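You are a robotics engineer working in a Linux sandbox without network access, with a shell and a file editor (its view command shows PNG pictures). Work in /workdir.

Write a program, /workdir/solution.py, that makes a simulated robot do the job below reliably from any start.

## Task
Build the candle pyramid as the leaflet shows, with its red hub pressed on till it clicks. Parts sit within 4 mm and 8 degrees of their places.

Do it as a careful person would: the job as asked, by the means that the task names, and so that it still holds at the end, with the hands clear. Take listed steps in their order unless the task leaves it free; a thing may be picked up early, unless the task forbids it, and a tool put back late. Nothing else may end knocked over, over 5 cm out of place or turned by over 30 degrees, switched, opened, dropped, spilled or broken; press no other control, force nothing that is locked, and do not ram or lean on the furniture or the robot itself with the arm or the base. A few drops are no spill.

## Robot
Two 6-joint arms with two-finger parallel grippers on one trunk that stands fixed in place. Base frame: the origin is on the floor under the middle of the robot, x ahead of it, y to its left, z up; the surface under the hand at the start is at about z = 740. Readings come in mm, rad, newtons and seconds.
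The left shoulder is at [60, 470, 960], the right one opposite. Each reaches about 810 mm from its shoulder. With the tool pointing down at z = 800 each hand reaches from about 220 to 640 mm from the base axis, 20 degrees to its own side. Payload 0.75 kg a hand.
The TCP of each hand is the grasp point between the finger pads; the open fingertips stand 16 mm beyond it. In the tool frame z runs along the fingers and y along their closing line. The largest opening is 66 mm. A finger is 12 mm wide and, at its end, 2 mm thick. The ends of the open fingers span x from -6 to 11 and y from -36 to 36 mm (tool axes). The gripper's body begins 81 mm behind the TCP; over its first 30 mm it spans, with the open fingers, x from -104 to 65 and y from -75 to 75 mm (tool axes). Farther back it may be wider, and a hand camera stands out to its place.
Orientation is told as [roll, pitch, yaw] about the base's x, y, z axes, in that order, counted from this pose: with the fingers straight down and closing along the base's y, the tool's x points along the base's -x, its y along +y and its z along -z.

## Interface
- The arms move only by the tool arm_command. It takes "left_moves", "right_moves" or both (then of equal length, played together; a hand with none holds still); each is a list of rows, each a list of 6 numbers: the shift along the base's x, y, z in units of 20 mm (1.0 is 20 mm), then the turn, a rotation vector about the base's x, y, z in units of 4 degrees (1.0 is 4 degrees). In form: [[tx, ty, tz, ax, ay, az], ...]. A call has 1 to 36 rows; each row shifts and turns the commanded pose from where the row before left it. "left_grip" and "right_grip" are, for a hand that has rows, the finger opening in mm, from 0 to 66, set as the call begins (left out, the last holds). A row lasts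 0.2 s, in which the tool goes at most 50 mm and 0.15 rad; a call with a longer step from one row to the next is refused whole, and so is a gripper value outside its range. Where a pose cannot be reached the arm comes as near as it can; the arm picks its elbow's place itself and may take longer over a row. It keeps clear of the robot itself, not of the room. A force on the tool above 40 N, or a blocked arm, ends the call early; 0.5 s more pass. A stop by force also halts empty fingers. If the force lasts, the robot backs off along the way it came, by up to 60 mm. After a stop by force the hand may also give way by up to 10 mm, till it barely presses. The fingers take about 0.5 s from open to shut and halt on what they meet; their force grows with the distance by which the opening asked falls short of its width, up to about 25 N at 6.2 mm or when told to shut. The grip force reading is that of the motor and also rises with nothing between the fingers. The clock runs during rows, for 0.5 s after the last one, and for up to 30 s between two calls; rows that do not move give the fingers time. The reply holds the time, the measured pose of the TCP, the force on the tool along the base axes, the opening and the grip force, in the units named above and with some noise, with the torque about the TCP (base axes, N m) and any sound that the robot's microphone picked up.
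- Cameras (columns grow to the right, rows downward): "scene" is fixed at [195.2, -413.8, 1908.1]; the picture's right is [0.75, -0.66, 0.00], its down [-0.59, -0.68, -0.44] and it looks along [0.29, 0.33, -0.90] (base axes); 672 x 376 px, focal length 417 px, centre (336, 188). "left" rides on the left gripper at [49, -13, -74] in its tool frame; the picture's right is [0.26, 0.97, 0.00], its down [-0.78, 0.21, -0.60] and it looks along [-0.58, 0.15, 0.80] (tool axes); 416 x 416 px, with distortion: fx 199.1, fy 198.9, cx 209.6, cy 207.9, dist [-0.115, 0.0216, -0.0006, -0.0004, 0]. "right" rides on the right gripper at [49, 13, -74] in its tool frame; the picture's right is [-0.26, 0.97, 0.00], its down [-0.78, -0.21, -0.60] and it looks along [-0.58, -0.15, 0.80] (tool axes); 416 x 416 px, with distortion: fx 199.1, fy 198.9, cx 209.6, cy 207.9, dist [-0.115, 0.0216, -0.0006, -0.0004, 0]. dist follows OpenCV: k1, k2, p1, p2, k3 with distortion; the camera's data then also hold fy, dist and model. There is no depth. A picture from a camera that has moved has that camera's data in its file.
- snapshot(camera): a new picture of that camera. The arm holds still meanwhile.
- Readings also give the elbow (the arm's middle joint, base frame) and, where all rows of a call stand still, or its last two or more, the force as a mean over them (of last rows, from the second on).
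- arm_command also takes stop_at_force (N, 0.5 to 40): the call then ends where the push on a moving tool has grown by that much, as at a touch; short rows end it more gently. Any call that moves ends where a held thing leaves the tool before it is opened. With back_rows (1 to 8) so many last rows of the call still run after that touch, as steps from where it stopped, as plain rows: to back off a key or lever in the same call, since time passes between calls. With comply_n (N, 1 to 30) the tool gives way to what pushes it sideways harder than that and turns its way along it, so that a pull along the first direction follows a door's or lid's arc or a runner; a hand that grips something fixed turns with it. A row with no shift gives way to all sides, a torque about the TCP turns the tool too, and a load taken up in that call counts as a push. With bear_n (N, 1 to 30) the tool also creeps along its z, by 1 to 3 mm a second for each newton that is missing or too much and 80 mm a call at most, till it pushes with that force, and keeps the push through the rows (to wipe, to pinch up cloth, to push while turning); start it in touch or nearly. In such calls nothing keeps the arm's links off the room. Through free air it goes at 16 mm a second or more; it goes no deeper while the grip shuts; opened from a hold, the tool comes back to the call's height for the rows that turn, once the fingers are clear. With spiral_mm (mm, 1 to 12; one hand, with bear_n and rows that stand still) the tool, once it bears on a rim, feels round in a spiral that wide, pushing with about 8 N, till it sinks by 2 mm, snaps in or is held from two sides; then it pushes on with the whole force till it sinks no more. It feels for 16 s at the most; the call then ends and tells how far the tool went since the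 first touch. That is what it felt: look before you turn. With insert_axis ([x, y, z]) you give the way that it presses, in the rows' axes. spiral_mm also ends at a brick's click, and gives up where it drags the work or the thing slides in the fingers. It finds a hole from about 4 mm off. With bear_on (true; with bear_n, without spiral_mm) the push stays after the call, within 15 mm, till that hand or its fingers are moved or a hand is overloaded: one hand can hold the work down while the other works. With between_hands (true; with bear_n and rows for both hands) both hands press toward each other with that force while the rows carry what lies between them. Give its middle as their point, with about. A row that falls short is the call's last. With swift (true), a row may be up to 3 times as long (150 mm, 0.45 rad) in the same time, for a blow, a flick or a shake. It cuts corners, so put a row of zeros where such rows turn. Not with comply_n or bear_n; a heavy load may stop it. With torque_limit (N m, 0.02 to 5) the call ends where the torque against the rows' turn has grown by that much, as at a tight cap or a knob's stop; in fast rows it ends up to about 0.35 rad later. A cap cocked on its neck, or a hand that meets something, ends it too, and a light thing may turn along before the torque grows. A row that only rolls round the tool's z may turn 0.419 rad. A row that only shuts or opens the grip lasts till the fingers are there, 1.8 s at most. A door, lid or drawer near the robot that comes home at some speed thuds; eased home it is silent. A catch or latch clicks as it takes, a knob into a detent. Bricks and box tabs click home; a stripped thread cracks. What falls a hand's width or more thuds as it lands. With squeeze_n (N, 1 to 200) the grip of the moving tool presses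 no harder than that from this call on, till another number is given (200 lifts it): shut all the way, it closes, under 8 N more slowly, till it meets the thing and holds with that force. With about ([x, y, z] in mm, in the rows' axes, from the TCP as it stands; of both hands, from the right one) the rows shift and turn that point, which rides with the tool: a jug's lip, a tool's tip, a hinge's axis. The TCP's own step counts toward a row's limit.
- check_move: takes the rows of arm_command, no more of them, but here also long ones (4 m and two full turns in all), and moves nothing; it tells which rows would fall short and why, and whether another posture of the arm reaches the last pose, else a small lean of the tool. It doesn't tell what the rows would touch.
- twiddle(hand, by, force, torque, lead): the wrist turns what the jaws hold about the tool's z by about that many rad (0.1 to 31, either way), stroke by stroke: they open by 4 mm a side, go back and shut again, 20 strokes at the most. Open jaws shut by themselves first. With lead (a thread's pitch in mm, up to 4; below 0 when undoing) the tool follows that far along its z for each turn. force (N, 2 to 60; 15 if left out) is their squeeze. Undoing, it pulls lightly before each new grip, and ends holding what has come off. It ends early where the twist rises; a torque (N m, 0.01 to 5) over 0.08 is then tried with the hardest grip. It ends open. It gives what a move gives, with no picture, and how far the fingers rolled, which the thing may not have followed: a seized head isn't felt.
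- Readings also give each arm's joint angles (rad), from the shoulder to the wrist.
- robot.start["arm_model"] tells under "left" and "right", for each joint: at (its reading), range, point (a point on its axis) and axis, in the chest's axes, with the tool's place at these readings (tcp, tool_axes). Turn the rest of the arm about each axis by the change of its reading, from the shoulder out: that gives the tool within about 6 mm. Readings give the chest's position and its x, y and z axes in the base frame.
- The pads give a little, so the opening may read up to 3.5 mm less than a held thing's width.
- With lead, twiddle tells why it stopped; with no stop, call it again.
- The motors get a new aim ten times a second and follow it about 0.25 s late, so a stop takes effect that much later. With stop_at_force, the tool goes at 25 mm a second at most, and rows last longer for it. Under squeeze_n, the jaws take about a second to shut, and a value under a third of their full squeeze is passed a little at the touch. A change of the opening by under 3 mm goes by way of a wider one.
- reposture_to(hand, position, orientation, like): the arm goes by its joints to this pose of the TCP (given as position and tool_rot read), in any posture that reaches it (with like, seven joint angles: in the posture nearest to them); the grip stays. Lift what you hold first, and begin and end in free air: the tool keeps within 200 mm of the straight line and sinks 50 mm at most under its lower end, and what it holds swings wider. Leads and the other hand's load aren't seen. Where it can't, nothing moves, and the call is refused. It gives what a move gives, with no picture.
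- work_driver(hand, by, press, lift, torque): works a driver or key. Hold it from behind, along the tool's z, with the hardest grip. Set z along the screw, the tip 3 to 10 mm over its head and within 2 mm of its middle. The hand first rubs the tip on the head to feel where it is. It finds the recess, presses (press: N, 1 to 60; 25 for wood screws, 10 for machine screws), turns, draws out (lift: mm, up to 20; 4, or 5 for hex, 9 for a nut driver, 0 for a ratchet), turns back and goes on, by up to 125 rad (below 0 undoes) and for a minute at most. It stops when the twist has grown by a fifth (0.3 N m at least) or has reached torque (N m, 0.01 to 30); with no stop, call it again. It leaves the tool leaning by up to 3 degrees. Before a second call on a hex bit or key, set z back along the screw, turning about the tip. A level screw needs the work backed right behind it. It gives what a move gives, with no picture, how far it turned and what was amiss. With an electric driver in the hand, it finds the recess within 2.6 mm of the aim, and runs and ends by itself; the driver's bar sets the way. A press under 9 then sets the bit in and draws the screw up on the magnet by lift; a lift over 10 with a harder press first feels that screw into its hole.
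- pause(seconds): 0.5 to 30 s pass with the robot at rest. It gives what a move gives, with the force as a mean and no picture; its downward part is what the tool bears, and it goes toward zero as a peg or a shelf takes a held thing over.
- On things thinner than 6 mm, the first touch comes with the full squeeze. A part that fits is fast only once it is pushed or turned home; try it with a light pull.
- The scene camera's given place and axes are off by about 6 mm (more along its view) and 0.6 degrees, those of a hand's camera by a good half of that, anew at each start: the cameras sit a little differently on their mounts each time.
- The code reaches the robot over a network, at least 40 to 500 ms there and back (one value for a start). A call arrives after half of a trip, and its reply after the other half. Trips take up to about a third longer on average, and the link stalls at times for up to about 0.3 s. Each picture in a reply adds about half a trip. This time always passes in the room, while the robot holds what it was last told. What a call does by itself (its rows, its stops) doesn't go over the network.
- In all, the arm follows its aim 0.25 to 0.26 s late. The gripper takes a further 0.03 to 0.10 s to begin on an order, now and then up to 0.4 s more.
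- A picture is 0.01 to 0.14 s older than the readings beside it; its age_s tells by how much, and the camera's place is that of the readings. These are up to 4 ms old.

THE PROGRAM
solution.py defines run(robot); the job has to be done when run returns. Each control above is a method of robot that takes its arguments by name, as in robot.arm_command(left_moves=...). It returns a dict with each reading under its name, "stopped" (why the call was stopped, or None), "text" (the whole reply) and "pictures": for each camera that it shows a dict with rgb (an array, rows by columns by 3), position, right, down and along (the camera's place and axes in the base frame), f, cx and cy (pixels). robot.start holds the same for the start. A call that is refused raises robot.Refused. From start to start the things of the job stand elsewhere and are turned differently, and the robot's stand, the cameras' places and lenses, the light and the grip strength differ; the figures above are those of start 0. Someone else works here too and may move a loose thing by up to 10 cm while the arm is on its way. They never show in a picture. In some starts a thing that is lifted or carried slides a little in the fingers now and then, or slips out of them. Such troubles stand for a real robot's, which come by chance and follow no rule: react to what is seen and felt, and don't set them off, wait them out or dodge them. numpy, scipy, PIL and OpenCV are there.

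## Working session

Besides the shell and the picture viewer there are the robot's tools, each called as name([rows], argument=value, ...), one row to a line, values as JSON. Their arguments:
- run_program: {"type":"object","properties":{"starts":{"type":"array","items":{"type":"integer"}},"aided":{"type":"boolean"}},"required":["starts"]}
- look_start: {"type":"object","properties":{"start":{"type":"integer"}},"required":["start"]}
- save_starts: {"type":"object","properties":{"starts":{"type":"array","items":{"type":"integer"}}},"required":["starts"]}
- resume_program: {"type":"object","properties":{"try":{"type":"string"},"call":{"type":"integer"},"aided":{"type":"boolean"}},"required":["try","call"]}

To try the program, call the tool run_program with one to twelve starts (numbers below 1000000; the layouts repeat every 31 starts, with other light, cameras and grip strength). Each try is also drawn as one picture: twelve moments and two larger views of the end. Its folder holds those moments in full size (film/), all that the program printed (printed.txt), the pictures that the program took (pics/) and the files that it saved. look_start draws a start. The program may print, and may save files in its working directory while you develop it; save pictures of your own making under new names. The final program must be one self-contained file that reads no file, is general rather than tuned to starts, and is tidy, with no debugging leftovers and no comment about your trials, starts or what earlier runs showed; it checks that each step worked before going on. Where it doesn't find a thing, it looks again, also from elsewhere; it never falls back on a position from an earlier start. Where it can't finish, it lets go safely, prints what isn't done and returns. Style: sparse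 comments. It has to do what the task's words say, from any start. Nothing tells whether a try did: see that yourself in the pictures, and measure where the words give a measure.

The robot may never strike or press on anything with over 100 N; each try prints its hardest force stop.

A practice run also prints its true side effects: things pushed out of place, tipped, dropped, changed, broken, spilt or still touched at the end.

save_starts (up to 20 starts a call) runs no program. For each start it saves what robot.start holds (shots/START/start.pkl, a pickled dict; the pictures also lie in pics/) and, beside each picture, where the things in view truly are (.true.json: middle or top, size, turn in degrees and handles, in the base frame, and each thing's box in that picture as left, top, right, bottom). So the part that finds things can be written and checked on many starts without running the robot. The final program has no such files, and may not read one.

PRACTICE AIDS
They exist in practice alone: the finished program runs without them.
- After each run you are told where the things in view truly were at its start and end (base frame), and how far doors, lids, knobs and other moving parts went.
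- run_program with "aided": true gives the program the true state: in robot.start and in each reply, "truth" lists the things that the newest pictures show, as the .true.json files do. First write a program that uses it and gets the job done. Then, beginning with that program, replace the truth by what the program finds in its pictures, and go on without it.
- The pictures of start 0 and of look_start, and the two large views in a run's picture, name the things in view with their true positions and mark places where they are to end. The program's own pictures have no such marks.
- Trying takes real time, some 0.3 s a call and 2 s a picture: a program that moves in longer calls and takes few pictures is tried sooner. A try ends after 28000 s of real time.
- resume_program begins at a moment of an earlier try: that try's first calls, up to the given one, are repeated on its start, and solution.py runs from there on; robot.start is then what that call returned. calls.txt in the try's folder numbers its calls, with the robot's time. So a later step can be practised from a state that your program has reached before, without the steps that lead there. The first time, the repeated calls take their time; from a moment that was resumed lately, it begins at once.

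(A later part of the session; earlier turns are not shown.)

```bash
cd /workdir; cat src/d_vision.py src/e_filter.py
```

```text
# ---------------------------------------------------------------- pictures

LEVELS = 40
# Clusters of each material: weight, then mean and spread of colour_features, with the table taken as white.
COLOURS = [
    (TABLE, 0.05, (0.09, -0.17, -0.88), (0.08, 0.09, 0.32)),
    (TABLE, 0.26, (0.02, -0.05, -0.40), (0.06, 0.06, 0.21)),
    (TABLE, 0.69, (-0.01, 0.01, -0.01), (0.06, 0.06, 0.16)),
    (WOOD, 0.88, (1.03, -0.86, -0.52), (0.10, 0.14, 0.24)),
    (WOOD, 0.12, (0.54, -0.25, -0.02), (0.20, 0.19, 0.23)),
    (BRASS, 0.41, (1.53, -2.23, -1.73), (0.32, 0.49, 0.17)),
    (BRASS, 0.38, (0.91, -2.25, -1.19), (0.12, 0.45, 0.22)),
    (BRASS, 0.21, (0.54, -1.08, -0.45), (0.22, 0.47, 0.34)),
    (CREAM, 0.19, (0.33, -0.70, -0.08), (0.07, 0.10, 0.18)),
    (CREAM, 0.30, (0.21, -0.50, 0.16), (0.06, 0.10, 0.13)),
    (CREAM, 0.50, (0.13, -0.35, 0.35), (0.06, 0.10, 0.13)),
    (RED, 0.51, (3.32, -0.42, -1.50), (0.34, 0.20, 0.32)),
    (RED, 0.32, (2.58, -0.19, -0.69), (0.32, 0.09, 0.20)),
    (RED, 0.17, (1.22, -0.03, -0.13), (0.60, 0.09, 0.28)),
    (GREEN, 0.36, (-1.51, -1.50, -1.53), (0.19, 0.19, 0.33)),
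    (GREEN, 0.40, (-1.29, -1.10, -0.84), (0.13, 0.13, 0.20)),
    (GREEN, 0.24, (-0.73, -0.56, -0.49), (0.26, 0.23, 0.34)),
    (RACK, 0.82, (0.86, -0.75, -1.15), (0.14, 0.18, 0.36)),
    (RACK, 0.18, (0.47, -0.27, -0.50), (0.15, 0.13, 0.31)),
    (BLACK, 0.48, (0.20, -0.22, -2.02), (0.12, 0.13, 0.31)),
    (BLACK, 0.52, (0.07, -0.02, -1.70), (0.09, 0.12, 0.57)),
    (PALE, 1.00, (0.01, 0.10, 0.45), (0.06, 0.06, 0.14)),
]


def colour_features(balanced):
    r, g, b = np.moveaxis(np.log(balanced + 0.06), -1, 0)
    return np.stack([2 * (r - g), 2 * (b - g), (r + g + b) / 3], -1)


def material_table():
    """How likely each material is for each white-balanced colour."""
    axis = ((np.arange(LEVELS) + 0.5) / LEVELS) ** 2 * 2.8
    x = colour_features(np.stack(np.meshgrid(axis, axis, axis, indexing="ij"), -1).reshape(-1, 3))
    table = np.zeros((len(x), ANY), np.float32)
    for material, weight, mean, spread in COLOURS:
        table[:, material] += weight * (1 + (((x - mean) / spread) ** 2).sum(1) / 6) ** -4.5 / np.prod(spread)
    table /= table.sum(1, keepdims=True)
    table[:, DARK] = table[:, BLACK]
    return table


class Picture:
    materials = material_table()

    def __init__(self, name, data):
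        self.name = name
        self.rgb = np.asarray(data["rgb"])[..., :3].astype(np.float32)
        self.size = np.array(self.rgb.shape[1::-1])
        self.f = vec(data["f"], data.get("fy", data["f"]))
        self.c = vec(data["cx"], data["cy"]) + PIXEL_ORIGIN
        self.dist = np.array(data.get("dist", [0] * 5), float)
        u, _, vt = np.linalg.svd(np.array([data["right"], data["down"], data["along"]], float).T)
        self.told = self.pose = Pose(data["position"], u @ vt)
        self.white = vec(130, 130, 130)

    def pixels(self, flat):
        """From points of the ideal image plane to pixels."""
        k1, k2, p1, p2, k3 = self.dist
        x, y = flat[..., 0], flat[..., 1]
        r2 = x * x + y * y
        gain = 1 + r2 * (k1 + r2 * (k2 + r2 * k3))
        return np.stack([x * gain + 2 * p1 * x * y + p2 * (r2 + 2 * x * x),
                         y * gain + 2 * p2 * x * y + p1 * (r2 + 2 * y * y)], -1) * self.f + self.c

    def project(self, points):
        local = self.pose.local(points)
        return self.pixels(np.clip(local[..., :2] / np.maximum(local[..., 2:], 1), -3, 3))

    def inside(self, uv, margin=3):
        return ((uv > margin) & (uv < self.size - 1 - margin)).all(-1)

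    def rays_flat(self, flat):
        d = np.concatenate([flat, np.ones((len(flat), 1))], 1)
        return d / norm(d, axis=1, keepdims=True) @ self.pose.R.T

    def rays(self, uv):
        uv = np.asarray(uv, float).reshape(-1, 2)
        flat = (uv - self.c) / self.f
        for _ in range(12 if self.dist.any() else 0):
            flat = flat + (uv - self.pixels(flat)) / self.f
        return self.rays_flat(flat)

    def on_plane(self, uv, z):
        d = self.rays(uv)
        return self.pose.p + d * ((z - self.pose.p[2]) / np.minimum(d[:, 2:], -1e-3))

    def sample(self, uv):
        uv = uv.astype(np.float32)
        return cv2.remap(self.rgb, uv[..., 0], uv[..., 1], cv2.INTER_CUBIC, borderMode=cv2.BORDER_REPLICATE)

    def table_colour(self):
        grid = np.stack(np.meshgrid(np.arange(240, 680, 12), np.arange(-580, 580, 12), [TABLE_Z]), -1).reshape(-1, 3)
        uv = self.project(grid)
        u, v = uv[self.inside(uv)].astype(int).T
        rgb = self.rgb[v, u]
        grey = rgb[(rgb.min(1) > 0.68 * rgb.max(1)) & (rgb[:, 1] > 60) & (rgb[:, 1] < 215)]
        if len(grey) < 150:
            return None
        return np.median(grey / grey[:, 1:2], 0) * np.percentile(grey[:, 1], 65)

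    def classify(self, rgb):
        """Index into the table of materials."""
        k = (np.sqrt(np.maximum(rgb, 0) / (2.8 * self.white).astype(np.float32)) * LEVELS).astype(int)
        k = np.minimum(k, LEVELS - 1)
        return (k[..., 0] * LEVELS + k[..., 1]) * LEVELS + k[..., 2]

    def codes(self):
        return self.classify(self.rgb)

    def chance(self, material):
        return Picture.materials[:, material][self.codes]

    def lookup(self, image, points, outside=0.0):
        """Values of an image of this size where the points appear."""
        uv = self.project(points).astype(np.float32).reshape(-1, points.shape[-2], 2)
        return np.concatenate([cv2.remap(image, part, None, cv2.INTER_LINEAR, borderValue=outside)
                               for part in np.split(uv, range(30000, len(uv), 30000))]).reshape(points.shape[:-1])

    def coarse_rays(self):
        """Rays in the camera's axes, for every third pixel."""
        return self.rays(np.stack(np.meshgrid(*[np.arange(1, n, 3) for n in self.size]), -1)) @ self.pose.R

    def owners(self, scene):
        """For every third pixel, the index of the solid that it shows, or -1."""
        return cast(scene, self.pose.p, self.coarse_rays @ self.pose.R.T)[1].reshape((self.size[1] + 1) // 3, -1)


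class Outline:
    """The visible borders between materials on one solid of a scene, as the picture should show them."""

    def __init__(self, pic, scene, index, spacing=3.0):
        shape, pose = scene[index]
        eye = pose.local(pic.pose.p)
        step = [spacing * max(norm(piece.centre - eye), 60) / pic.f[0] for piece in shape.pieces]
        edges = [piece.edges(eye, s) for piece, s in zip(shape.pieces, step)]
        points, tangents = (np.concatenate(part) for part in zip(*edges))
        to_camera = pic.pose.inv() * pose
        local, along = to_camera(points), tangents @ to_camera.R.T
        flat = local[:, :2] / np.maximum(local[:, 2:], 1)
        keep = (local[:, 2] > 15) & pic.inside(pic.pixels(flat), 5)
        points, local, along, flat = points[keep], local[keep], along[keep], flat[keep]
        along = along[:, :2] - flat * along[:, 2:]
        normals = along[:, ::-1] * (1, -1) / (norm(along, axis=1, keepdims=True) + 1e-12)
        probes = flat + normals * vec(-1.3, -0.25, 0.25, 1.3)[:, None, None] / pic.f[0]
        depth, owner, material = (a.reshape(4, -1) for a in cast(scene, pic.pose.p, pic.rays_flat(probes.reshape(-1, 2))))
        distance = norm(local, axis=1)
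        own = (owner[1:3] == index) & (np.abs(depth[1:3] - distance) < 4 + 0.02 * distance)
        flip = own[1] & (~own[0] | (material[1] == DARK))
        normals[flip] *= -1
        material[:, flip], owner[:, flip], depth[:, flip] = material[::-1, flip], owner[::-1, flip], depth[::-1, flip]
        keep = (own.any(0) & (material[1] != material[2]) & (material[0] != material[2]) & (material[1] != material[3])
                & (depth[2] > distance - 4 - 0.02 * distance) & (material[2] != BLACK) & (material[3] != BLACK)
                & (material[0] != BLACK) | own.any(0) & (material[1] == BLACK) & (owner[2] < 0) & (owner[3] < 0))
        self.points, self.flat, self.normals = points[keep], flat[keep], normals[keep]
        self.inner, self.outer = material[1, keep], material[2, keep]
        self.offsets, self.strength = np.zeros((2, 2, len(self.points)))

    def search(self, pic, reach):
        """Looks along each normal for such a border; keeps the two best places."""
        n = len(self.points)
        if not n:
            return
        reach = int(np.ceil(2 * reach))
        t = np.arange(-reach - 6, reach + 7) / 2
        side = self.normals[:, ::-1] * (1, -1) / pic.f[0]
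        line = self.flat[:, None] + self.normals[:, None] * t[:, None] / pic.f[0]
        rgb = (pic.sample(pic.pixels(line + 0.6 * side[:, None])) + pic.sample(pic.pixels(line - 0.6 * side[:, None]))) / 2
        codes = pic.classify(rgb)
        inner = Picture.materials[codes, self.inner[:, None]]
        known = (self.outer != ANY)[:, None]
        outer = np.where(known, Picture.materials[codes, np.minimum(self.outer, ANY - 1)[:, None]], 1 - inner)
        m = 2 * reach + 1
        before = np.maximum(inner[:, 2:2 + m], inner[:, 4:4 + m])
        after = np.maximum(outer[:, 8:8 + m], outer[:, 10:10 + m])
        leaves = 1 - np.minimum(inner[:, 8:8 + m], inner[:, 10:10 + m])
        light = rgb.mean(2) + 8
        darker = np.clip(3 - 3 * np.minimum(light[:, 8:8 + m], light[:, 10:10 + m]) / light[:, 3:3 + m], 0, 1)
        hole = self.outer == DARK
        after[hole] = leaves[hole] = darker[hole]
        colour = rgb / pic.white.astype(np.float32)
        colour = colour - 0.6 * colour.mean(2, keepdims=True)
        slope = norm(colour[:, 2:] - colour[:, :-2], axis=2)
        low, mid, high = slope[:, 4:4 + m], slope[:, 5:5 + m], slope[:, 6:6 + m]
        score = np.minimum(mid / 0.06, 1) * np.sqrt(before * (0.7 * after + 0.3 * leaves)) * (mid >= low) * (mid > high)
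        score = score * (0.75 + 0.25 * mid / (mid.max(1, keepdims=True) + 1e-6))
        rows = np.arange(n)
        for k in range(2):
            best = score.argmax(1)
            a, b, c = low[rows, best], mid[rows, best], high[rows, best]
            self.offsets[k] = t[best + 6] + np.clip(0.25 * (c - a) / np.maximum(2 * b - a - c, 1e-6), -0.3, 0.3)
            self.strength[k] = score[rows, best]
            score[rows, best] = 0
        self.strength[self.strength < 0.25] = 0

    def misfit(self, camera, pose, f, scale):
        """Residuals in pixels, their weights, and their slopes for a twist of the solid about its origin."""
        arms = self.points @ pose.R.T
        local = camera.local(arms + pose.p)
        z = np.maximum(local[:, 2:], 5)
        flat = local[:, :2] / z
        both = ((flat - self.flat) * self.normals).sum(1) * f - self.offsets
        fit = self.strength / (1 + (both / scale) ** 2) ** 2
        pick = fit[1] > fit[0]
        g = np.concatenate([self.normals, -(self.normals * flat).sum(1, keepdims=True)], 1) * f / z @ camera.R.T
        return np.where(pick, both[1], both[0]), fit.max(0), np.concatenate([g, np.cross(arms, g)], 1)

    def slide(self, pic, reach):
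        """Coarse search: the shift in the picture at which the outline best encloses its colours."""
        reach = int(reach)
        pad, side = reach + 8, 2 * reach + 1
        score = np.zeros((side, side), np.float32)
        plain = np.flatnonzero(self.inner != DARK)
        plain = plain[::1 + len(plain) // 120]
        for material in set(self.inner[plain]):
            chance = np.pad(cv2.GaussianBlur(pic.chance(material), (0, 0), 1.2), pad, mode="edge")
            some = plain[self.inner[plain] == material]
            for way in (-1, 1):
                for u, v in pic.pixels(self.flat[some] + way * 2.2 * self.normals[some] / pic.f[0]).round().astype(int) + 8:
                    score -= way * chance[v:v + side, u:u + side]
        steps = np.arange(-reach, reach + 1)
        score = score / max(len(plain), 1) - 0.12 * (steps ** 2 + steps[:, None] ** 2) / reach ** 2
        shift = steps[list(np.unravel_index(score.argmax(), score.shape)[::-1])]
        uv = pic.pixels(self.flat)
        moved = pic.rays(uv + shift) @ pic.pose.R
        self.offsets = np.tile(((moved[:, :2] / moved[:, 2:] - self.flat) * self.normals).sum(1) * pic.f[0], (2, 1))
        self.strength = np.ones_like(self.offsets)


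class Fit:
    """One solid of a scene fitted to a picture; `spread` is the covariance of its pose relative to the camera."""

    def __init__(self, pic, scene, index, spread):
        scene = list(scene)
        shape, start = scene[index]
        self.pose, self.count, self.support = start, 0, 0.0
        outline = Outline(pic, scene, index)
        if len(outline.points) < 8:
            return
        slopes = outline.misfit(pic.pose, start, pic.f[0], 1)[2]
        self.doubt = doubt = np.sqrt(((slopes @ spread) * slopes).sum(1).mean())
        stages = [None, 7, 4, 2] if doubt > 2.5 else [6, 3, 2] if doubt > 1.2 else [3, 2]
        prior, drawn = np.linalg.inv(spread), start
        for reach in stages:
            if norm(self.pose(shape.corners[::5]) - drawn(shape.corners[::5]), axis=1).max() > 0.8:
                scene[index], drawn = (shape, self.pose), self.pose
                outline = Outline(pic, scene, index)
                if len(outline.points) < 8:
                    return
            if reach:
                outline.search(pic, reach)
            else:
                outline.slide(pic, min(4.5 * doubt, 70))
            for k in range(4 if reach else 2):
                r, w, slopes = outline.misfit(pic.pose, self.pose, pic.f[0], max(0.8, reach / (1.2 + k)) if reach else 200)
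                w = w * (4 / max(1, reach - 2) if reach else 0.05)
                # Blur and lighting widen or narrow a whole outline a little; that offset is left free.
                common, total = slopes.T @ w, w.sum() + 30
                self.weight = slopes.T * w @ slopes - np.outer(common, common) / total
                self.pull = common * (w @ r) / total - slopes.T @ (w * r)
                step = np.linalg.solve(self.weight + prior, self.pull - prior @ start.twist_to(self.pose))
                self.pose, self.pull = self.pose.moved(step), self.pull - self.weight @ step
        self.outline, self.count = outline, len(r)
        self.support = np.mean((w > 0) & (np.abs(r) < 1))

    @property
    def evidence(self):
        """How much the picture speaks for (above 0) or against the solid being here."""
        return (self.support - 0.62) * np.clip((self.count - 10) / 30, 0, 1)


# ---------------------------------------------------------------- what is known

def variances(mm, degrees):
    return np.diag(np.concatenate([np.broadcast_to(mm, 3), np.broadcast_to(degrees, 3) * DEG]) ** 2)


class Filter:
    """The joint covariance of all nodes."""

    def __init__(self):
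        self.nodes, self.cov = [], np.zeros((0, 0))

    def add(self, node, cov):
        n = len(self.cov)
        self.cov = np.pad(self.cov, (0, len(cov)))
        self.cov[n:, n:] = cov
        self.nodes.append(node)
        return slice(n, len(self.cov))

    def relative(self, camera, node):
        return node.slopes() - lever(node.pose.p - camera.pose.p) @ camera.slopes()

    def spread(self, camera, node):
        slopes = self.relative(camera, node)
        return slopes @ self.cov @ slopes.T

    def update(self, camera, node, fit):
        seen_from, done = camera.pose, np.zeros(len(self.cov))
        ray = fit.pose(node.shape.centre) - seen_from.p
        floor = variances(0.1 + 0.0005 * norm(ray), 0.1)
        floor[:3, :3] += np.outer(ray, ray) * 0.003 ** 2
        to_origin = lever(fit.pose.p - seen_from.p - ray)
        soften = np.linalg.inv(np.eye(6) + fit.weight @ to_origin @ floor @ to_origin.T)
        weight, pull = soften @ fit.weight, soften @ fit.pull
        for _ in range(3):
            back = seen_from * camera.pose.inv()
            slopes = in_axes(back.R) @ self.relative(camera, node)
            gap = (back * node.pose).twist_to(fit.pose) + slopes @ done
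            gain = self.cov @ slopes.T @ np.linalg.inv(np.eye(6) + weight @ slopes @ self.cov @ slopes.T)
            change = gain @ (weight @ gap + pull) - done
            done += change
            for other in self.nodes:
                other.correct(change[other.index])
            if np.abs(slopes[3:] @ change).max() < 0.003:
                break
        self.cov -= gain @ weight @ slopes @ self.cov
        self.cov = (self.cov + self.cov.T) / 2


class Node:
    """Something whose pose relative to its parent is estimated."""

    def __init__(self, known, local, cov, parent=None):
        self.known, self.local, self.parent = known, local, parent
        self.index = known.add(self, cov)

    @property
    def pose(self):
        return self.parent.pose * self.local if self.parent else self.local

    def own_slopes(self):
        return np.eye(6)

    def slopes(self):
        if self.parent:
            R = self.parent.pose.R
            slopes = lever(R @ self.local.p) @ self.parent.slopes()
        else:
            R, slopes = np.eye(3), np.zeros((6, len(self.known.cov)))
        slopes[:, self.index] += in_axes(R) @ self.own_slopes()
        return slopes

    def correct(self, change):
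        self.local = self.local.moved(change)

    def loosen(self, cov):
        self.known.cov[self.index, self.index] += cov

    def put(self, parent, local, cov):
        self.parent, self.local = parent, local
        self.known.cov[self.index], self.known.cov[:, self.index] = 0, 0
        self.loosen(cov)


# ---------------------------------------------------------------- the arms

JOINT_LOW = vec(-3.0, -1.75, 0.45, -2.95, 0.25, -2.95)
JOINT_HIGH = vec(3.0, 1.17, 3.0, 2.95, 2.12, 2.95)
UPPER_ARM, FOREARM, HAND = vec(59.55, 0, 300), 300.0, 199.8
DOWN = np.diag([-1.0, 1, -1])
MOUNTS = {"left": Pose((48.85, -13.1, -73.3), rot(vec(-31.13, -23.98, 72.5) * DEG)),
          "right": Pose((48.2, 12.6, -74.1), rot(vec(-25.68, -33.38, 100.85) * DEG))}


def tool_axes(azimuth, tilt, roll=0.0):
    """The tool leaning from straight down toward an azimuth; with no roll its camera is on the lower side."""
    return rot_z(azimuth) @ rot_y(-np.asarray(tilt)) @ rot_z(roll) @ DOWN


class Arm(Node):
    """The tool's true pose: the read joint angles plus offsets, on a stand of its own, plus a small drift."""
    DRIFT = variances(0.8, 0.15)

    def __init__(self, known, name, reading):
        self.name, self.sign = name, -1 if name == "left" else 1
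        self.shoulder = vec(60, -470 * self.sign, 960)
        self.offsets, self.drift = np.zeros(6), np.zeros(6)
        self.q = self.inverse(self.pose_in(reading))
        cov = np.diag(np.concatenate([(vec(1, 1.2, 1.2, 2.5, 2.5, 2.5) * DEG) ** 2, np.diag(self.DRIFT)]))
        super().__init__(known, None, cov, Node(known, Pose(self.shoulder), variances(5, 0.35)))
        self.camera = Node(known, MOUNTS[name], variances(3, 0.35), self)
        self.told_mounts = []
        self.held = None
        # The command leads each joint by its sag, and by its friction in the direction of travel.
        self.sag, self.friction = vec(0, -0.004, -0.015, 0, 0, 0), vec(0.005, 0.012, 0.01, 0.003, 0.003, 0.003)
        self.lead_cov = np.tile(np.diag([0.008, 0.002]) ** 2, (6, 1, 1))
        self.aim, self.way = self.q + self.sag, np.zeros(6)
        self.command = Pose(self.read_pose(self.aim).p, DOWN)
        self.read(reading)

    def links(self, q):
        """Joint frames, elbow, wrist and tool, from the shoulder."""
        q = np.moveaxis(q, -1, 0)
        frames = [rot_z(self.sign * q[0])]
        for axis, angle in ((1, q[1]), (1, q[2]), (2, self.sign * q[3]), (1, q[4]), (2, self.sign * q[5])):
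            frames.append(frames[-1] @ spin(axis, angle))
        elbow = frames[1] @ UPPER_ARM
        wrist = elbow + frames[2][..., 2] * FOREARM
        return frames, elbow, wrist, Pose(wrist + frames[5][..., 2] * HAND, frames[5])

    def read_pose(self, q):
        return self.links(q)[3].shifted(self.shoulder)

    def inverse(self, pose):
        x, y, z = np.moveaxis(pose.p - pose.R[..., 2] * HAND - self.shoulder, -1, 0)
        r, upper, kink = np.hypot(x, y), norm(UPPER_ARM), np.arctan2(UPPER_ARM[0], UPPER_ARM[2])
        bend = np.arccos(np.clip((r * r + z * z - upper ** 2 - FOREARM ** 2) / (2 * upper * FOREARM), -1, 1))
        swing = np.arctan2(y, x)
        lean = np.arctan2(r, z) - np.arctan2(FOREARM * np.sin(bend), upper + FOREARM * np.cos(bend)) - kink
        M = (rot_z(swing) @ rot_y(lean + bend + kink)).swapaxes(-1, -2) @ pose.R
        return np.stack([self.sign * swing, lean, bend + kink, self.sign * np.arctan2(M[..., 1, 2], M[..., 0, 2]),
                         np.arccos(np.clip(M[..., 2, 2], -1, 1)), self.sign * np.arctan2(M[..., 2, 1], -M[..., 2, 0])], -1)

    def solve(self, pose):
        """The joint readings at which the tool truly has this pose."""
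        return self.inverse((self.parent.pose.inv() * pose).moved(-self.drift).shifted(self.shoulder)) - self.offsets

    def pose_at(self, q):
        return self.parent.pose * self.links(q + self.offsets)[3].moved(self.drift)

    def pose_in(self, reading):
        roll, pitch, yaw = reading[self.name + "_tool_rot"]
        return Pose(reading[self.name + "_position"], rot_z(yaw) @ rot_y(pitch) @ rot_x(roll) @ DOWN)

    def set_joints(self, q):
        keep = np.exp(-norm(q - self.q) / 1.0)
        rows, cov = slice(self.index.start + 6, self.index.stop), self.known.cov
        cov[rows] *= keep
        cov[:, rows] *= keep
        cov[rows, rows] += (1.003 - keep ** 2) * self.DRIFT
        self.q, self.drift = q, self.drift * keep
        self.correct(np.zeros(12))

    def read(self, reading):
        self.width = reading[self.name + "_width"]
        self.force = np.array(reading[self.name + "_wrist_force"])
        self.set_joints(self.inverse(self.pose_in(reading)))

    def read_camera(self, told):
        """A picture's camera data tell the tool's pose more finely than the readings do."""
        self.told_mounts.append(MOUNTS[self.name].twist_to(self.read_pose(self.q).inv() * told))
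        self.set_joints(self.inverse(told * MOUNTS[self.name].moved(np.median(self.told_mounts, 0)).inv()))

    def correct(self, change):
        self.offsets, self.drift = self.offsets + change[:6], self.drift + change[6:]
        self.local = self.links(self.q + self.offsets)[3].moved(self.drift)

    def own_slopes(self):
        frames, elbow, wrist, tool = self.links(self.q + self.offsets)
        axes = np.array([R[:, k] * (self.sign if k == 2 else 1) for R, k in zip(frames, (2, 1, 1, 2, 1, 2))])
        pivots = np.array([0 * elbow, 0 * elbow, elbow, wrist, wrist, wrist])
        return np.hstack([np.hstack([np.cross(axes, tool.p - pivots), axes]).T, np.eye(6)])

    @property
    def shape(self):
        return fingers(self.width)

    def solids(self, viewer):
        """What this arm, its fingers aside, hides from a camera."""
        frames, elbow, _, _ = self.links(self.q + self.offsets)
        solids = [(hand_body(self.width), self.pose)]
        if viewer != self.name:
            solids += [(CAMERA_BODY, self.pose), (UPPER_LINK, self.parent.pose * Pose(R=frames[1])),
                       (LOWER_LINK, self.parent.pose * Pose(elbow, frames[2]))]
        return solids

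    def balls(self, q, width, load=None):
        """Centres and radii of balls that cover the arm, the hand and its load (shape, pose in the tool)."""
        _, elbow, wrist, tool = self.links(q + self.offsets)
        hand = hand_balls(width)
        if load:
            skin = load[1](load[0].skin)
            hand = np.vstack([hand, np.hstack([skin, np.ones((len(skin), 1))])])
        upper, fore = np.linspace(0.5, 1, 3)[:, None], np.linspace(0.15, 1, 7)[:, None]
        centres = np.concatenate([elbow[:, None] * upper, elbow[:, None] + (wrist - elbow)[:, None] * fore, tool(hand[:, :3])], 1)
        return self.parent.pose(centres), np.concatenate([[55] * 3, [44] * 7, hand[:, 3]])

    def rows(self, path):
        """Command rows that take the joints along a path of readings."""
        rows, at = [], self.q
        for q in path:
            way = np.sign(q - at) * (np.abs(q - at) > 0.0008)
            at = np.where(way != 0, q, at)
            self.aim = np.where(way != 0, q + self.sag + way * self.friction, self.aim)
            self.way = np.where(way != 0, way, self.way)
            twist = self.command.twist_to(self.read_pose(self.aim))
            count = int(max(norm(twist[:3]) / 48, norm(twist[3:]) / 0.145)) + 1
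            rows += [twist / count / np.repeat([20, 4 * DEG], 3)] * count
            self.command = self.command.moved(twist)
        return rows

    def learn_lead(self, before):
        """After a free move: corrects sag and friction by where each joint came to rest."""
        travel = norm((self.q - before)[1:5])
        lead = self.inverse(self.command) - self.q
        for j in range(6):
            cov = self.lead_cov[j]
            cov += np.diag([0.0008 ** 2 + (0.012 * travel) ** 2, 0.0002 ** 2 + (0.002 * travel) ** 2])
            beyond = lead[j] - self.sag[j]
            moved = (self.q[j] - before[j]) * self.way[j] > 0.002
            if moved or abs(beyond) > self.friction[j]:
                slope = vec(1, self.way[j] if moved else np.sign(beyond))
                gain = cov @ slope / (slope @ cov @ slope + 0.001 ** 2)
                change = gain * (beyond - slope[1] * self.friction[j])
                self.sag[j], self.friction[j] = self.sag[j] + change[0], np.clip(self.friction[j] + change[1], 0.001, 0.02)
                cov -= np.outer(gain, slope @ cov)
```

```bash
cd /workdir; cat src/f_detect.py src/g_world.py
```

```text
# ---------------------------------------------------------------- finding things

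TABLE_AREA = vec(170, -780), vec(830, 660)


class Rest:
    """One way in which a kind of thing rests on the table, with a template to look for it."""

    def __init__(self, kind, shape, material, key, turn=None, lift=0.0, period=360, play=(0.3, 0.3), rare=False):
        self.kind, self.shape, self.material, self.period, self.rare = kind, shape, material, period * DEG, rare
        R = np.eye(3) if turn is None else turn
        key = R @ vec(*key)
        self.pose = Pose((-key[0], -key[1], lift - (shape.corners @ R[2]).min()), R)
        self.cov = variances((7, 7, play[0]), (play[1], play[1], 10))
        self.height = TABLE_Z + self.pose.p[2] + key[2]
        self.top = TABLE_Z + self.pose(shape.corners)[:, 2].max()

    @functools.cache
    def template(self, slant):
        """Outline points, outward normals and materials, as seen from +x at this angle from above."""
        R = tool_axes(np.pi, slant)
        centre = self.pose(self.shape.centre)
        view = Picture("", dict(rgb=np.zeros((600, 600, 3)), f=1000, cx=300, cy=300, position=centre - 1000 * R[:, 2],
                                right=R[:, 0], down=R[:, 1], along=R[:, 2]))
        outline = Outline(view, [(self.shape, self.pose)], 0)
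        rim = np.flatnonzero(outline.outer == ANY)
        rim = rim[np.linspace(0, len(rim) - 1, 32).astype(int)]
        return self.pose(outline.points[rim]), outline.normals[rim] @ R[:, :2].T, outline.inner[rim]

    def match(self, pic, maps, spots, yaws, slant):
        """The best of these placings as rows (x, y, yaw, score)."""
        points, normals, materials = self.template(slant)
        probe = np.clip(self.shape.radius / 18, 4, 9)
        for stride, keep in ((4, 2500), (1, 400)):
            poses, score = Pose(spots, rot_z(yaws)), 0
            for m in set(materials[::stride]):
                some = np.flatnonzero(materials[::stride] == m) * stride
                inner, outer = (pic.lookup(maps(m), poses(points[some] + way * probe * normals[some]), 0.3) for way in (-1, 1))
                score = score + (inner - outer).sum(1) * stride / len(points)
            best = np.argsort(-score)[:keep]
            spots, yaws, score = spots[best], yaws[best], score[best]
        return np.column_stack([spots[:, :2], yaws, score])

    def candidates(self, pic, maps, count):
        """The likeliest poses, given a map of each material."""
        v, u = np.nonzero(maps(self.material) > 0.5)
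        spots = pic.on_plane(np.stack([u, v], 1), self.height)
        spots = spots[((spots[:, :2] > TABLE_AREA[0]) & (spots[:, :2] < TABLE_AREA[1])).all(1)]
        spots = spots[norm(spots - pic.pose.p, axis=1) < pic.f[0] * (2 + self.shape.radius / 80 + 2 * (pic.name == "scene"))]
        grain = 3.5 + self.shape.radius / 40
        spots = spots[np.unique((spots[:, 0] // grain) * 1000 + spots[:, 1] // grain, return_index=True)[1]] * (1, 1, 0) + EZ * TABLE_Z
        if not len(spots):
            return []
        if self.period:
            yaws = np.arange(-self.period / 2, self.period / 2, min(12 * DEG, 9 / self.shape.radius))
            rows = self.match(pic, maps, np.repeat(spots, len(yaws), 0), np.tile(yaws, len(spots)), 0.0)
        else:
            x, y, z = (pic.pose.p - spots).T
            slants = np.minimum(np.arctan2(np.hypot(x, y), z - self.shape.centre[2]) // 0.3, 3) * 0.3 + 0.15
            rows = np.vstack([self.match(pic, maps, spots[slants == s], np.arctan2(y, x)[slants == s], s) for s in set(slants)])
        found = []
        while len(found) < count and rows[:, 3].max() > 0.28:
            x, y, yaw, score = rows[rows[:, 3].argmax()]
            found.append((score, self, Pose((x, y, TABLE_Z), rot_z(yaw)) * self.pose))
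            alike = np.abs(wrap(rows[:, 2] - yaw, self.period or 1e-9)) < 0.7
            rows[alike & (norm(rows[:, :2] - (x, y), axis=1) < min(0.4 * self.shape.radius + 6, 25)), 3] = 0
        return found

    def phased(self, pic, pose):
        """Turns a round part about its axis until its holes and cups lie where the picture lacks its own colour."""
        if self.kind not in ("base", "turntable", "hub"):
            return pose
        marks = [piece.centre + 0.6 * (piece.corners() - piece.centre) for piece in self.shape.pieces if norm(piece.centre[:2]) > 10]
        turned = pose * Pose(R=rot_z(np.arange(0, 120, 3) * DEG))
        own = pic.chance(self.material) * np.minimum(pic.rgb.mean(2) / pic.white.mean(), 1).astype(np.float32)
        return turned[pic.lookup(own, turned(np.concatenate(marks)), 0.5).sum(1).argmin()]


RESTS = [
    Rest("base", BASE, WOOD, (0, 45, 20), period=0),
    Rest("leaflet", LEAFLET, PALE, (10, 0, 18), period=30, play=(1, 0.5)),
    Rest("yoke", YOKE, GREEN, (0, 10, 10), period=120),
    Rest("hub", HUB, RED, (0, 0, 26), period=0),
    Rest("turntable", TURNTABLE, CREAM, (15, 0, 34), period=0, play=(0.5, 1)),
    Rest("turntable", TURNTABLE, CREAM, (0, 20, 34), rot_y(25 * DEG), play=(3, 5)),
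    *[Rest("rack", shape, RACK, (0, 12, shape.corners[:, 2].max()), play=(1, 0.3)) for shape in RACKS],
    Rest("pillar", PILLAR, CREAM, (0, 0, 115), lift=14, period=0, play=(0.7, 1)),
    Rest("tree", TREE, GREEN, (0, 0, 30), lift=1, period=0, play=(2, 0.7)),
    Rest("tree", TREE, GREEN, (0, 0, 30), rot_y(103 * DEG), play=(1.5, 4)),
    Rest("candle", CANDLE, RED, (0, 0, 45), lift=4, period=0, play=(1.5, 1)),
    Rest("vane", VANE, CREAM, (80, 0, 4), rot_y(9 * DEG) @ rot_x(-35 * DEG), play=(1, 2)),
    Rest("vane", VANE, CREAM, (80, 0, 4), rot_y(2 * DEG), lift=7, play=(1, 2)),
]
COUNTS = dict(base=1, leaflet=1, yoke=1, hub=1, turntable=1, rack=3, pillar=3, tree=3, candle=3, vane=6)
LANDMARKS = ("base", "leaflet", "yoke", "hub", "turntable", "rack")


def detect(pic, scene, owners, rests, count, camera_cov):
    """Up to `count` fits of a kind of thing that the scene does not hold yet; `owners` is the scene's image."""
    @functools.cache
    def explained(material):
        alike = {BLACK, PALE, material, {WOOD: RACK, RACK: WOOD}.get(material)}
        return np.array([bool(shape.materials & alike) for shape, _ in scene] + [False])[owners]

    @functools.cache
    def maps(material):
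        known = cv2.resize(explained(material).astype(np.float32), tuple(pic.size.tolist())) > 0.2
        return cv2.GaussianBlur(np.where(known, np.float32(0.3), pic.chance(material)), (0, 0), 0.7)

    tried = sorted((c for rest in rests for c in rest.candidates(pic, maps, count + 1)), key=lambda c: -c[0])
    fits = []
    for score, rest, pose in tried[:2 * count + 2]:
        if score > 0.6 * tried[0][0]:
            arm = lever(pose.p - pic.pose.p)
            spread = rest.cov + arm @ camera_cov @ arm.T * np.diag(vec(0, 0, 1, 1, 1, 0))
            fit = Fit(pic, scene + [(rest.shape, rest.phased(pic, pose))], len(scene), spread)
            fit.rest, fit.start, fit.score = rest, pose, score
            fits.append(fit)
    found, taken = [], np.zeros(owners.shape, bool)
    for fit in sorted(fits, key=lambda fit: -fit.support - 0.3 * fit.score):
        if fit.evidence > 0.02 and len(found) < count:
            mask = pic.owners([(fit.rest.shape, fit.pose)]) == 0
            around = (cv2.dilate(mask.astype(np.uint8), np.ones((5, 5))) > mask) & (owners < 0)
            on_table = fit.rest.kind != "rack" or pic.chance(TABLE)[1::3, 1::3][around].sum() > 0.55 * around.sum()
            if on_table and (mask & ~taken & ~explained(fit.rest.material)).sum() > 0.6 * mask.sum():
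                taken |= mask
                found.append(fit)
    return found


# ---------------------------------------------------------------- seeing

class Body(Node):
    """A thing on the table, in a hand or on the pyramid.  Once lost it stays an obstacle until it is found again."""

    def __init__(self, known, kind):
        super().__init__(known, Pose(), variances(1, 1))
        self.kind, self.shape, self.seat = kind, None, None
        self.trust = -0.1

    @property
    def lost(self):
        return self.trust < 0

    @property
    def sure(self):
        return self.trust > 0.4


class Eyes:
    """Keeps the filter in step with the robot's readings and pictures."""

    def __init__(self, robot):
        self.robot, self.known = robot, Filter()
        self.arms = {name: Arm(self.known, name, robot.start) for name in HANDS}
        told = Picture("scene", robot.start["pictures"]["scene"]).told
        turn = in_axes(told.R)
        self.cameras = {name: arm.camera for name, arm in self.arms.items()}
        self.cameras["scene"] = Node(self.known, told, turn @ variances((6, 6, 12), 0.6) @ turn.T)
        self.whites = {name: [] for name in self.cameras}
        self.bodies = [Body(self.known, kind) for kind, count in COUNTS.items() for _ in range(count)]
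        self.thorough = False

    def of_kind(self, *kinds):
        return [body for body in self.bodies if body.kind in kinds]

    def scene(self, viewer, first=None, without=()):
        """The solids that a camera may see, led by one node's."""
        nodes = [body for body in self.bodies if not body.lost and body not in without] + list(self.arms.values())
        nodes = [first] * bool(first) + [node for node in nodes if node is not first]
        return ([(node.shape, node.pose) for node in nodes] + [(STAND, Pose())]
                + [solid for arm in self.arms.values() for solid in arm.solids(viewer)])

    def develop(self, name, data):
        pic = Picture(name, data)
        if name in self.arms:
            self.arms[name].read_camera(pic.told)
        pic.pose = self.cameras[name].pose
        white = pic.table_colour()
        if white is not None:
            self.whites[name].append(white)
        if self.whites[name]:
            pic.white = np.median(self.whites[name], 0)
        pic.fits = {}
        return pic

    def measure(self, pic, node, slack=variances(0.7, 0.7)):
        """Fits a body or a hand's fingers to the picture and, if the outline is borne out, learns from it."""
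        camera = self.cameras[pic.name]
        spread = self.known.spread(camera, node)
        fit = pic.fits[node] = Fit(pic, self.scene(pic.name, node), 0, spread + slack)
        fit.good = fit.support > 0.55
        if fit.good:
            gap = node.pose.twist_to(fit.pose)
            fit.surprise = gap @ np.linalg.solve(np.eye(6) + fit.weight @ (spread + variances(0.3, 0.2)), fit.weight @ gap)
            if fit.surprise > 25 and isinstance(node, Body):
                node.loosen(variances(3, 3))
            self.known.update(camera, node, fit)
            pic.pose = camera.pose
        return fit

    def study(self, pic, bodies=None):
        """Measures the bodies in view, the large ones first, and notes those that are not where they were."""
        if pic.name in self.arms and len(self.arms[pic.name].told_mounts) < 6:
            self.measure(pic, self.arms[pic.name], variances(0.2, 0.05))
        ranked = []
        for body in self.bodies if bodies is None else bodies:
            if body.shape:
                local = pic.pose.local(body.pose(body.shape.centre))
                size = pic.f[0] * body.shape.radius / norm(local)
                if local[2] + body.shape.radius > 0.5 * norm(local) and size > 14:
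                    ranked.append((body.lost, body.kind in ("leaflet", "rack"), -size, len(ranked), body))
        for *_, body in sorted(ranked):
            if COUNTS[body.kind] > 1 and np.trace(self.known.spread(self.cameras[pic.name], body)[:2, :2]) > 16 ** 2:
                continue
            fit = self.measure(pic, body)
            if not body.parent and (pic.name in self.arms or not 0.25 < fit.support < 0.62):
                body.trust = np.clip(body.trust + fit.evidence, -0.1, 0.8)

    def discover(self, pic, kinds=COUNTS):
        """Looks all over a picture for bodies that are lost, or that fit better than those not yet sure."""
        camera, drawn = self.cameras[pic.name], None
        for kind in kinds:
            unsure = [body for body in self.of_kind(kind) if not body.sure]
            if not unsure:
                continue
            poor = [body for body in unsure if body in pic.fits and pic.fits[body].count > 20 and pic.fits[body].support < 0.75]
            rests = [rest for rest in RESTS if rest.kind == kind and (self.thorough or not rest.rare)]
            slopes, seen_from = camera.slopes(), pic.pose
            scene = self.scene(pic.name, without=poor)
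            if drawn != poor:
                owners, drawn = pic.owners(scene), poor
            for fit in detect(pic, scene, owners, rests, len(unsure), slopes @ self.known.cov @ slopes.T):
                pose = camera.pose * seen_from.inv() * fit.pose
                gaps = {body: norm(body.pose(body.shape.centre) - pose(fit.rest.shape.centre)) if body.shape else 150 for body in unsure}
                body = min(unsure, key=lambda body: body.trust + gaps[body] / 1e4 - 2 * (gaps[body] < 25))
                if fit.evidence > body.trust or body in poor and fit.support > pic.fits[body].support + 0.1:
                    unsure.remove(body)
                    drawn = None
                    level_pose = Pose((*pose.p[:2], fit.start.p[2]), turn_onto(pose.R @ fit.start.R[2], EZ) @ pose.R)
                    body.put(None, level_pose, fit.rest.cov + variances((60, 60, 0), (0, 0, 20)))
                    body.shape, body.trust = fit.rest.shape, fit.evidence
                    fit.pose, fit.good = pose, True
                    self.known.update(camera, body, fit)
                    pic.pose, pic.fits[body] = camera.pose, fit
```

```bash
cd /workdir; cat src/h_motion.py; cat devrun.py solution.py
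```

```text
# ---------------------------------------------------------------- moving

JOINT_COST = vec(450, 450, 350, 170, 200, 130)
OPEN = 66


class Trouble(Exception):
    """A step that did not work and has to be tried in another way."""


def within_limits(q):
    return ((q > JOINT_LOW) & (q < JOINT_HIGH)).all(-1)


def combinations(*values):
    return [a.ravel() for a in np.meshgrid(*values, indexing="ij")]


def joint_line(a, b, step):
    count = int(norm((b - a) * JOINT_COST) / step) + 1
    return a + (b - a) * np.arange(1, count + 1)[:, None] / count


class Mover(Eyes):
    def __init__(self, robot):
        super().__init__(robot)
        self.random = np.random.default_rng(0)
        self.last = robot.start
        self.floor = TABLE_Z

    def other(self, arm):
        return self.arms[OTHER[arm.name]]

    def call(self, control, **arguments):
        self.last = getattr(self.robot, control)(**arguments)
        for arm in self.arms.values():
            arm.read(self.last)
        return self.last

    def look(self, name, bodies=None):
        pic = self.develop(name, self.robot.snapshot(camera=name)["pictures"][name])
        self.study(pic, bodies)
        return pic

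    def clearance(self, arm, q, width=None, load=None, ignore=(), cap=40.0, partner=True):
        """For each row of joint angles, the room between this arm and everything else, up to a cap."""
        if load is None and arm.held:
            load = arm.held.shape, arm.held.local
        centres, radii = arm.balls(q, arm.width if width is None else width, load)
        points, radii = centres.reshape(-1, 3), np.tile(radii, len(q))
        far = np.minimum(points[:, 2] - self.floor, cap + radii)
        solids = [(body.shape, body.pose) for body in self.bodies
                  if body.shape and body not in ignore and body is not arm.held and (partner or body is not self.other(arm).held)]
        low, high = points.min(0) - 100, points.max(0) + 100
        for shape, pose in solids + [(STAND, Pose())]:
            centre = pose(shape.centre)
            if norm(centre - np.clip(centre, low, high)) < shape.radius:
                d = points - centre
                near = np.flatnonzero(np.einsum("ij,ij->i", d, d) < np.maximum(shape.radius + far, 0) ** 2)
                far[near] = shape.distance(pose.local(points[near]), far[near])
        if partner:
            other = self.other(arm)
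            theirs, sizes = other.balls(other.q[None], other.width)
            for centre, size in zip(theirs[0][sizes > 5], sizes[sizes > 5] + 20):
                if norm(centre - np.clip(centre, low, high)) < size:
                    d = points - centre
                    far = np.minimum(far, np.sqrt(np.einsum("ij,ij->i", d, d)) - size)
        return (far - radii).reshape(len(q), -1).min(1)

    def play(self, arm, path, free=True, settle=1, **options):
        """Runs one arm along a path of joint readings; tells whether it ran to the end."""
        start = arm.q
        rows = [row.tolist() for row in arm.rows(path)] + [[0] * 6] * settle
        for first in range(0, len(rows), 36):
            reply = self.call("arm_command", **{arm.name + "_moves": rows[first:first + 36]}, **options)
            if reply["stopped"] or "out of reach" in reply["text"]:
                arm.aim = arm.q + arm.sag
                arm.command = arm.read_pose(arm.aim)
                arm.lead_cov[:, 0, 0] += 0.01 ** 2
                return False
        if free:
            arm.learn_lead(start)
        return True

    def grip(self, arm, width, **options):
        return self.call("arm_command", **{arm.name + "_moves": [[0] * 6], arm.name + "_grip": float(width)}, **options)

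    def line(self, arm, goal, step):
        """Joint readings along the straight way to a pose."""
        start = arm.pose
        twist = start.twist_to(goal)
        count = int(max(norm(twist[:3]), 250 * norm(twist[3:])) / step) + 1
        path = np.array([arm.solve(start.moved(twist * k / count)) for k in range(1, count + 1)])
        if (np.abs(np.diff([arm.q, *path], axis=0)) > 1).any() or (path[:, 2] < 0.3).any():
            raise Trouble("out of reach")
        return path

    def slide(self, arm, goal, step=20, **options):
        return self.play(arm, self.line(arm, goal, step), **options)

    def route(self, arm, goal, margin=25):
        """Corners of a free way through joint space, from a lazily checked roadmap."""
        ends = np.array([arm.q, goal])
        room = self.clearance(arm, ends)
        heights = arm.pose_at(ends).p[:, 2]

        def free(q):
            steps = norm((q[:, None] - ends) * JOINT_COST, axis=2)
            need = np.minimum((np.minimum(room * 0.7, room) - 1 + 0.04 * steps).min(1), margin)
            floor = np.minimum((heights - 15 + 0.08 * steps).min(1), TABLE_Z + 170)
            return (self.clearance(arm, q, cap=margin + 1) >= need) & (arm.pose_at(q).p[:, 2] >= floor)

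        if free(joint_line(*ends, 15)).all():
            return [goal]
        for spread in (0.25, 0.5):
            mix = np.clip(self.random.uniform(-0.3, 1.3, (140, 1)), 0, 1)
            nodes = ends[0] + (ends[1] - ends[0]) * mix
            nodes += spread * self.random.normal((0, -1, -0.6, 0, 0.6, 0), 0.7, nodes.shape) * self.random.uniform(0.2, 1, (140, 1))
            lifted = [arm.solve(end.shifted(vec(*-back * end.R[:2, 2], up))) for end in map(arm.pose_at, ends)
                      for up in (0, 40, 90, 160) for back in (0, 60, 130)]
            nodes = np.vstack([nodes, lifted])
            nodes = nodes[within_limits(nodes)]
            nodes = np.vstack([ends, nodes[free(nodes)]])
            cost = norm((nodes[:, None] - nodes) * JOINT_COST, axis=2) + 40
            cost[0, 1] = cost[1, 0] = 0
            checked = set()
            for _ in range(70):
                previous = dijkstra(cost, indices=1, return_predecessors=True)[1]
                if previous[0] < 0:
                    break
                way = [0]
                while way[-1] != 1:
                    way.append(previous[way[-1]])
                for a, b in zip(way, way[1:]):
                    if (a, b) not in checked and not free(joint_line(nodes[a], nodes[b], 15)).all():
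                        cost[a, b] = cost[b, a] = 0
                        cost[max(a, b)] *= 1.3
                        break
                    checked.add((a, b))
                else:
                    return list(nodes[way[1:]])
        return None

    def travel(self, arm, goal, **options):
        corners = self.route(arm, goal)
        if corners is None:
            raise Trouble("no free way")
        self.follow(arm, corners, **options)

    def follow(self, arm, corners, **options):
        path = [arm.q]
        for corner in corners:
            path += [*joint_line(path[-1], corner, 42), corner]
        if not self.play(arm, np.array(path[1:]), **options):
            raise Trouble("the arm was stopped")

    def park(self, arm, **options):
        spot = vec(330, -560 * arm.sign, 1080)
        self.travel(arm, arm.solve(Pose(spot, tool_axes(heading(spot - arm.shoulder), 0.2))), **options)

    def viewpoints(self, arm, target, distances, slopes, azimuths=np.arange(0, 360, 15) * DEG):
        """Joint angles at which the hand's camera faces a point, with the distance and direction of each view."""
        distance, slope, azimuth, roll = combinations(distances, slopes, azimuths, np.arange(-180, 180, 45) * DEG)
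        sight = unit(vec(-0.2, 0, 1))
        R = tool_axes(azimuth, np.pi / 2 - slope, roll)
        direction = R[..., 2]
        R = R @ turn_onto(sight, EZ)
        q = arm.solve(Pose(target - direction * distance[:, None] - R @ arm.camera.local.p, R))
        ok = within_limits(q)
        return q[ok], distance[ok], direction[ok]

    def travel_to_best(self, arm, q, cost, room=30):
        """Goes to the cheapest of these postures that is free and can be got to."""
        q = q[np.argsort(cost + norm((q - arm.q) * JOINT_COST, axis=1) / 1500)[:400]]
        for first in range(0, len(q), 50):
            batch = q[first:first + 50]
            for goal in batch[self.clearance(arm, batch) > room][:2]:
                corners = self.route(arm, goal)
                if corners:
                    return self.follow(arm, corners)
        raise Trouble("no place for the camera")

    def view(self, arm, target, distance, slope, azimuth=None):
        """Takes the hand's camera as near to the given view as it can get."""
        q, distances, directions = self.viewpoints(arm, target, distance * vec(1, 1.3, 1.7, 2.3), slope + vec(0, -15, 15, -30, 30) * DEG)
        cost = np.log(distances / distance) * 1.5 + np.abs(np.arcsin(-directions[:, 2]) - slope)
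        if azimuth is not None:
            cost += np.abs(wrap(np.arctan2(directions[:, 1], directions[:, 0]) - azimuth)) * np.cos(slope)
        self.travel_to_best(arm, q, cost)

    def in_sight(self, arm, q, points):
        """How well the hand's camera sees each point from each posture, from 0 to 1."""
        cameras = arm.pose_at(q) * arm.camera.local
        local = cameras.inv()(points)
        rays = points - cameras.p[:, None]
        x, y, z = np.moveaxis(arm.pose_at(q).inv()(points) - arm.camera.local.p, -1, 0)
        below_fingers = x > -0.5 * z
        over_stand = rays[..., 2] * (STAND_EDGE[0] - cameras.p[:, :1]) > rays[..., 0] * (STAND_EDGE[1] - cameras.p[:, 2:])
        framed = np.abs(local[..., :2]).max(-1) < local[..., 2]
        return (below_fingers & framed & (over_stand | (cameras.p[:, :1] > STAND_EDGE[0]))) * np.clip(2.6 - norm(rays, axis=2) / 220, 0, 1)

    def search(self, bodies, views):
        """Takes pictures from one place after another until these bodies are surely known; tells whether they are."""
        grid = np.column_stack(combinations(np.arange(200, 740, 40.0), np.arange(-700, 600, 40.0), [TABLE_Z + 20]))
        need = np.ones(len(grid))
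        kinds = [kind for kind in COUNTS if any(body.kind == kind for body in bodies)]
        for count in range(views):
            unsure = [body for body in bodies if not body.sure]
            if not unsure:
                break
            self.floor = max([TABLE_Z] + [rest.top for rest in RESTS for body in unsure if body.lost and rest.kind == body.kind != "leaflet"])
            weight = need * (0.02 + any(body.lost for body in unsure))
            for body in unsure:
                if body.shape:
                    spread = 100 if body.lost else 30
                    weight += need ** 0.3 * 3 * np.exp(-0.5 * (norm(grid - body.pose(body.shape.centre), axis=1) / spread) ** 2)
            options = []
            for arm in self.arms.values():
                if not arm.held:
                    targets = grid[self.random.choice(len(grid), 12, p=weight ** 2 / (weight ** 2).sum())]
                    q = np.vstack([self.viewpoints(arm, target, vec(300, 400), vec(50, 70) * DEG)[0] for target in targets])
                    q = self.random.permutation(q)[:500]
                    q = q[(arm.pose_at(q).p[:, 2] > self.floor + 50) & (arm.pose_at(q).p[:, 1] * arm.sign < 0)]
                    if len(q):
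                        options.append((arm, q, -2 * np.log(self.in_sight(arm, q, grid) @ weight + 1e-3)))
            try:
                arm, q, cost = min(options, key=lambda option: option[2].min())
                self.travel_to_best(arm, q, cost)
                need *= 1 - 0.75 * self.in_sight(arm, arm.q[None], grid)[0]
                self.discover(self.look(arm.name), kinds)
            except (Trouble, ValueError):
                self.floor = TABLE_Z
                for arm in self.arms.values():
                    self.park(arm)
        self.floor = TABLE_Z
        return all(body.sure for body in bodies)

    def survey(self):
        """Finds all things: the large ones from the scene camera, then the rest from the hands' cameras."""
        self.floor = max(rest.top for rest in RESTS if rest.kind != "leaflet")
        for name, arm in self.arms.items():
            self.study(self.develop(name, self.robot.start["pictures"][name]))
            self.play(arm, [arm.q - vec(0, 0.12, 0, 0, 0, 0)])
            self.park(arm)
        self.discover(self.look("scene"), LANDMARKS)
        base = self.bodies[0]
        for arm in self.arms.values():
            self.view(arm, vec(450, -50, TABLE_Z) if base.lost else base.pose.p, 350, 60 * DEG)
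            self.discover(self.look(arm.name))
            self.park(arm)
        self.search(self.bodies, 20)
from dev import *
import traceback,contextlib
def slim(r):
    r=dict(r)
    if r.get('pictures'): r['pictures']={n:{k:v for k,v in d.items() if k!='rgb'} for n,d in r['pictures'].items()}
    return r
class Logged:
    def __init__(s,rb):
        s.rb=rb; s.start=rb.start; s.Refused=rb.Refused; s.n=0; s.f=open('log.pks','wb'); s.put(('start',None,slim(rb.start)))
    def put(s,x): pickle.dump(x,s.f); s.f.flush()
    def __getattr__(s,n):
        def f(**k):
            r=getattr(s.rb,n)(**k); s.n+=1; s.put((n,k,slim(r))); return r
        return f
def pr(P): return (np.array(P.p),np.array(P.R))
class Dev:
    "mixin: records the estimate after each picture"
    def record(s,pic):
        s.robot.put(('pic',s.robot.n,dict(name=pic.name,pose=pr(pic.pose),white=pic.white,tag=getattr(s,'tag',''),
            bodies=[(b.kind,SHAPES.index(b.shape) if b.shape in SHAPES else None,pr(b.pose),b.lost,getattr(b.parent,'name',getattr(b.parent,'kind',None))) for b in s.bodies],
            arms={k:(pr(a.pose),a.width,a.q) for k,a in s.arms.items()},
            fits={(s.bodies.index(b) if b in s.bodies else b.name):(f.count,f.support,getattr(f,'surprise',-1),pr(f.pose),f.outline.flat.astype('f4') if f.count else None) for b,f in pic.fits.items()})))
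    def study(s,pic,*a,**k):
        super().study(pic,*a,**k); s.record(pic)
    def discover(s,pic,*a,**k):
        was=[pic.fits.get(b) for b in s.bodies]; t=time.process_time(); super().discover(pic,*a,**k); s.record(pic)
        print(s.robot.n,pic.name,'discover %.1fs'%(time.process_time()-t),[(b.kind,RESTS.index(pic.fits[b].rest),*b.pose.p[:2].round().astype(int).tolist(),round(float(pic.fits[b].support),2)) for b,w in zip(s.bodies,was) if pic.fits.get(b) is not w],'unsure',' '.join(b.kind[:2]+'%.1f'%b.trust*bool(b.shape) for b in s.bodies if not b.sure))
    def save(s,name):
        r=s.robot; s.robot=None; s.n=r.n
        try: pickle.dump(s.__dict__,open(name,'wb'))
        finally: s.robot=r
def main(f,cls):
    def run(robot):
        rb=Logged(robot); out=sys.stdout; t=time.process_time()
        with contextlib.redirect_stdout(open('out.txt','w',buffering=1)):
            try: f(type('D',(Dev,cls),{})(rb))
            except Exception: traceback.print_exc(file=sys.stdout); print(traceback.format_exc()[-400:],file=out)
            print('cpu',time.process_time()-t,'calls',rb.n)
    return run
import sys; sys.path.insert(0,'/workdir')
from devrun import *
def job(M):
    M.survey(); print('unsure',[b.kind for b in M.bodies if not b.sure]); M.save('state.pkl')
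run=main(job,Mover)
```

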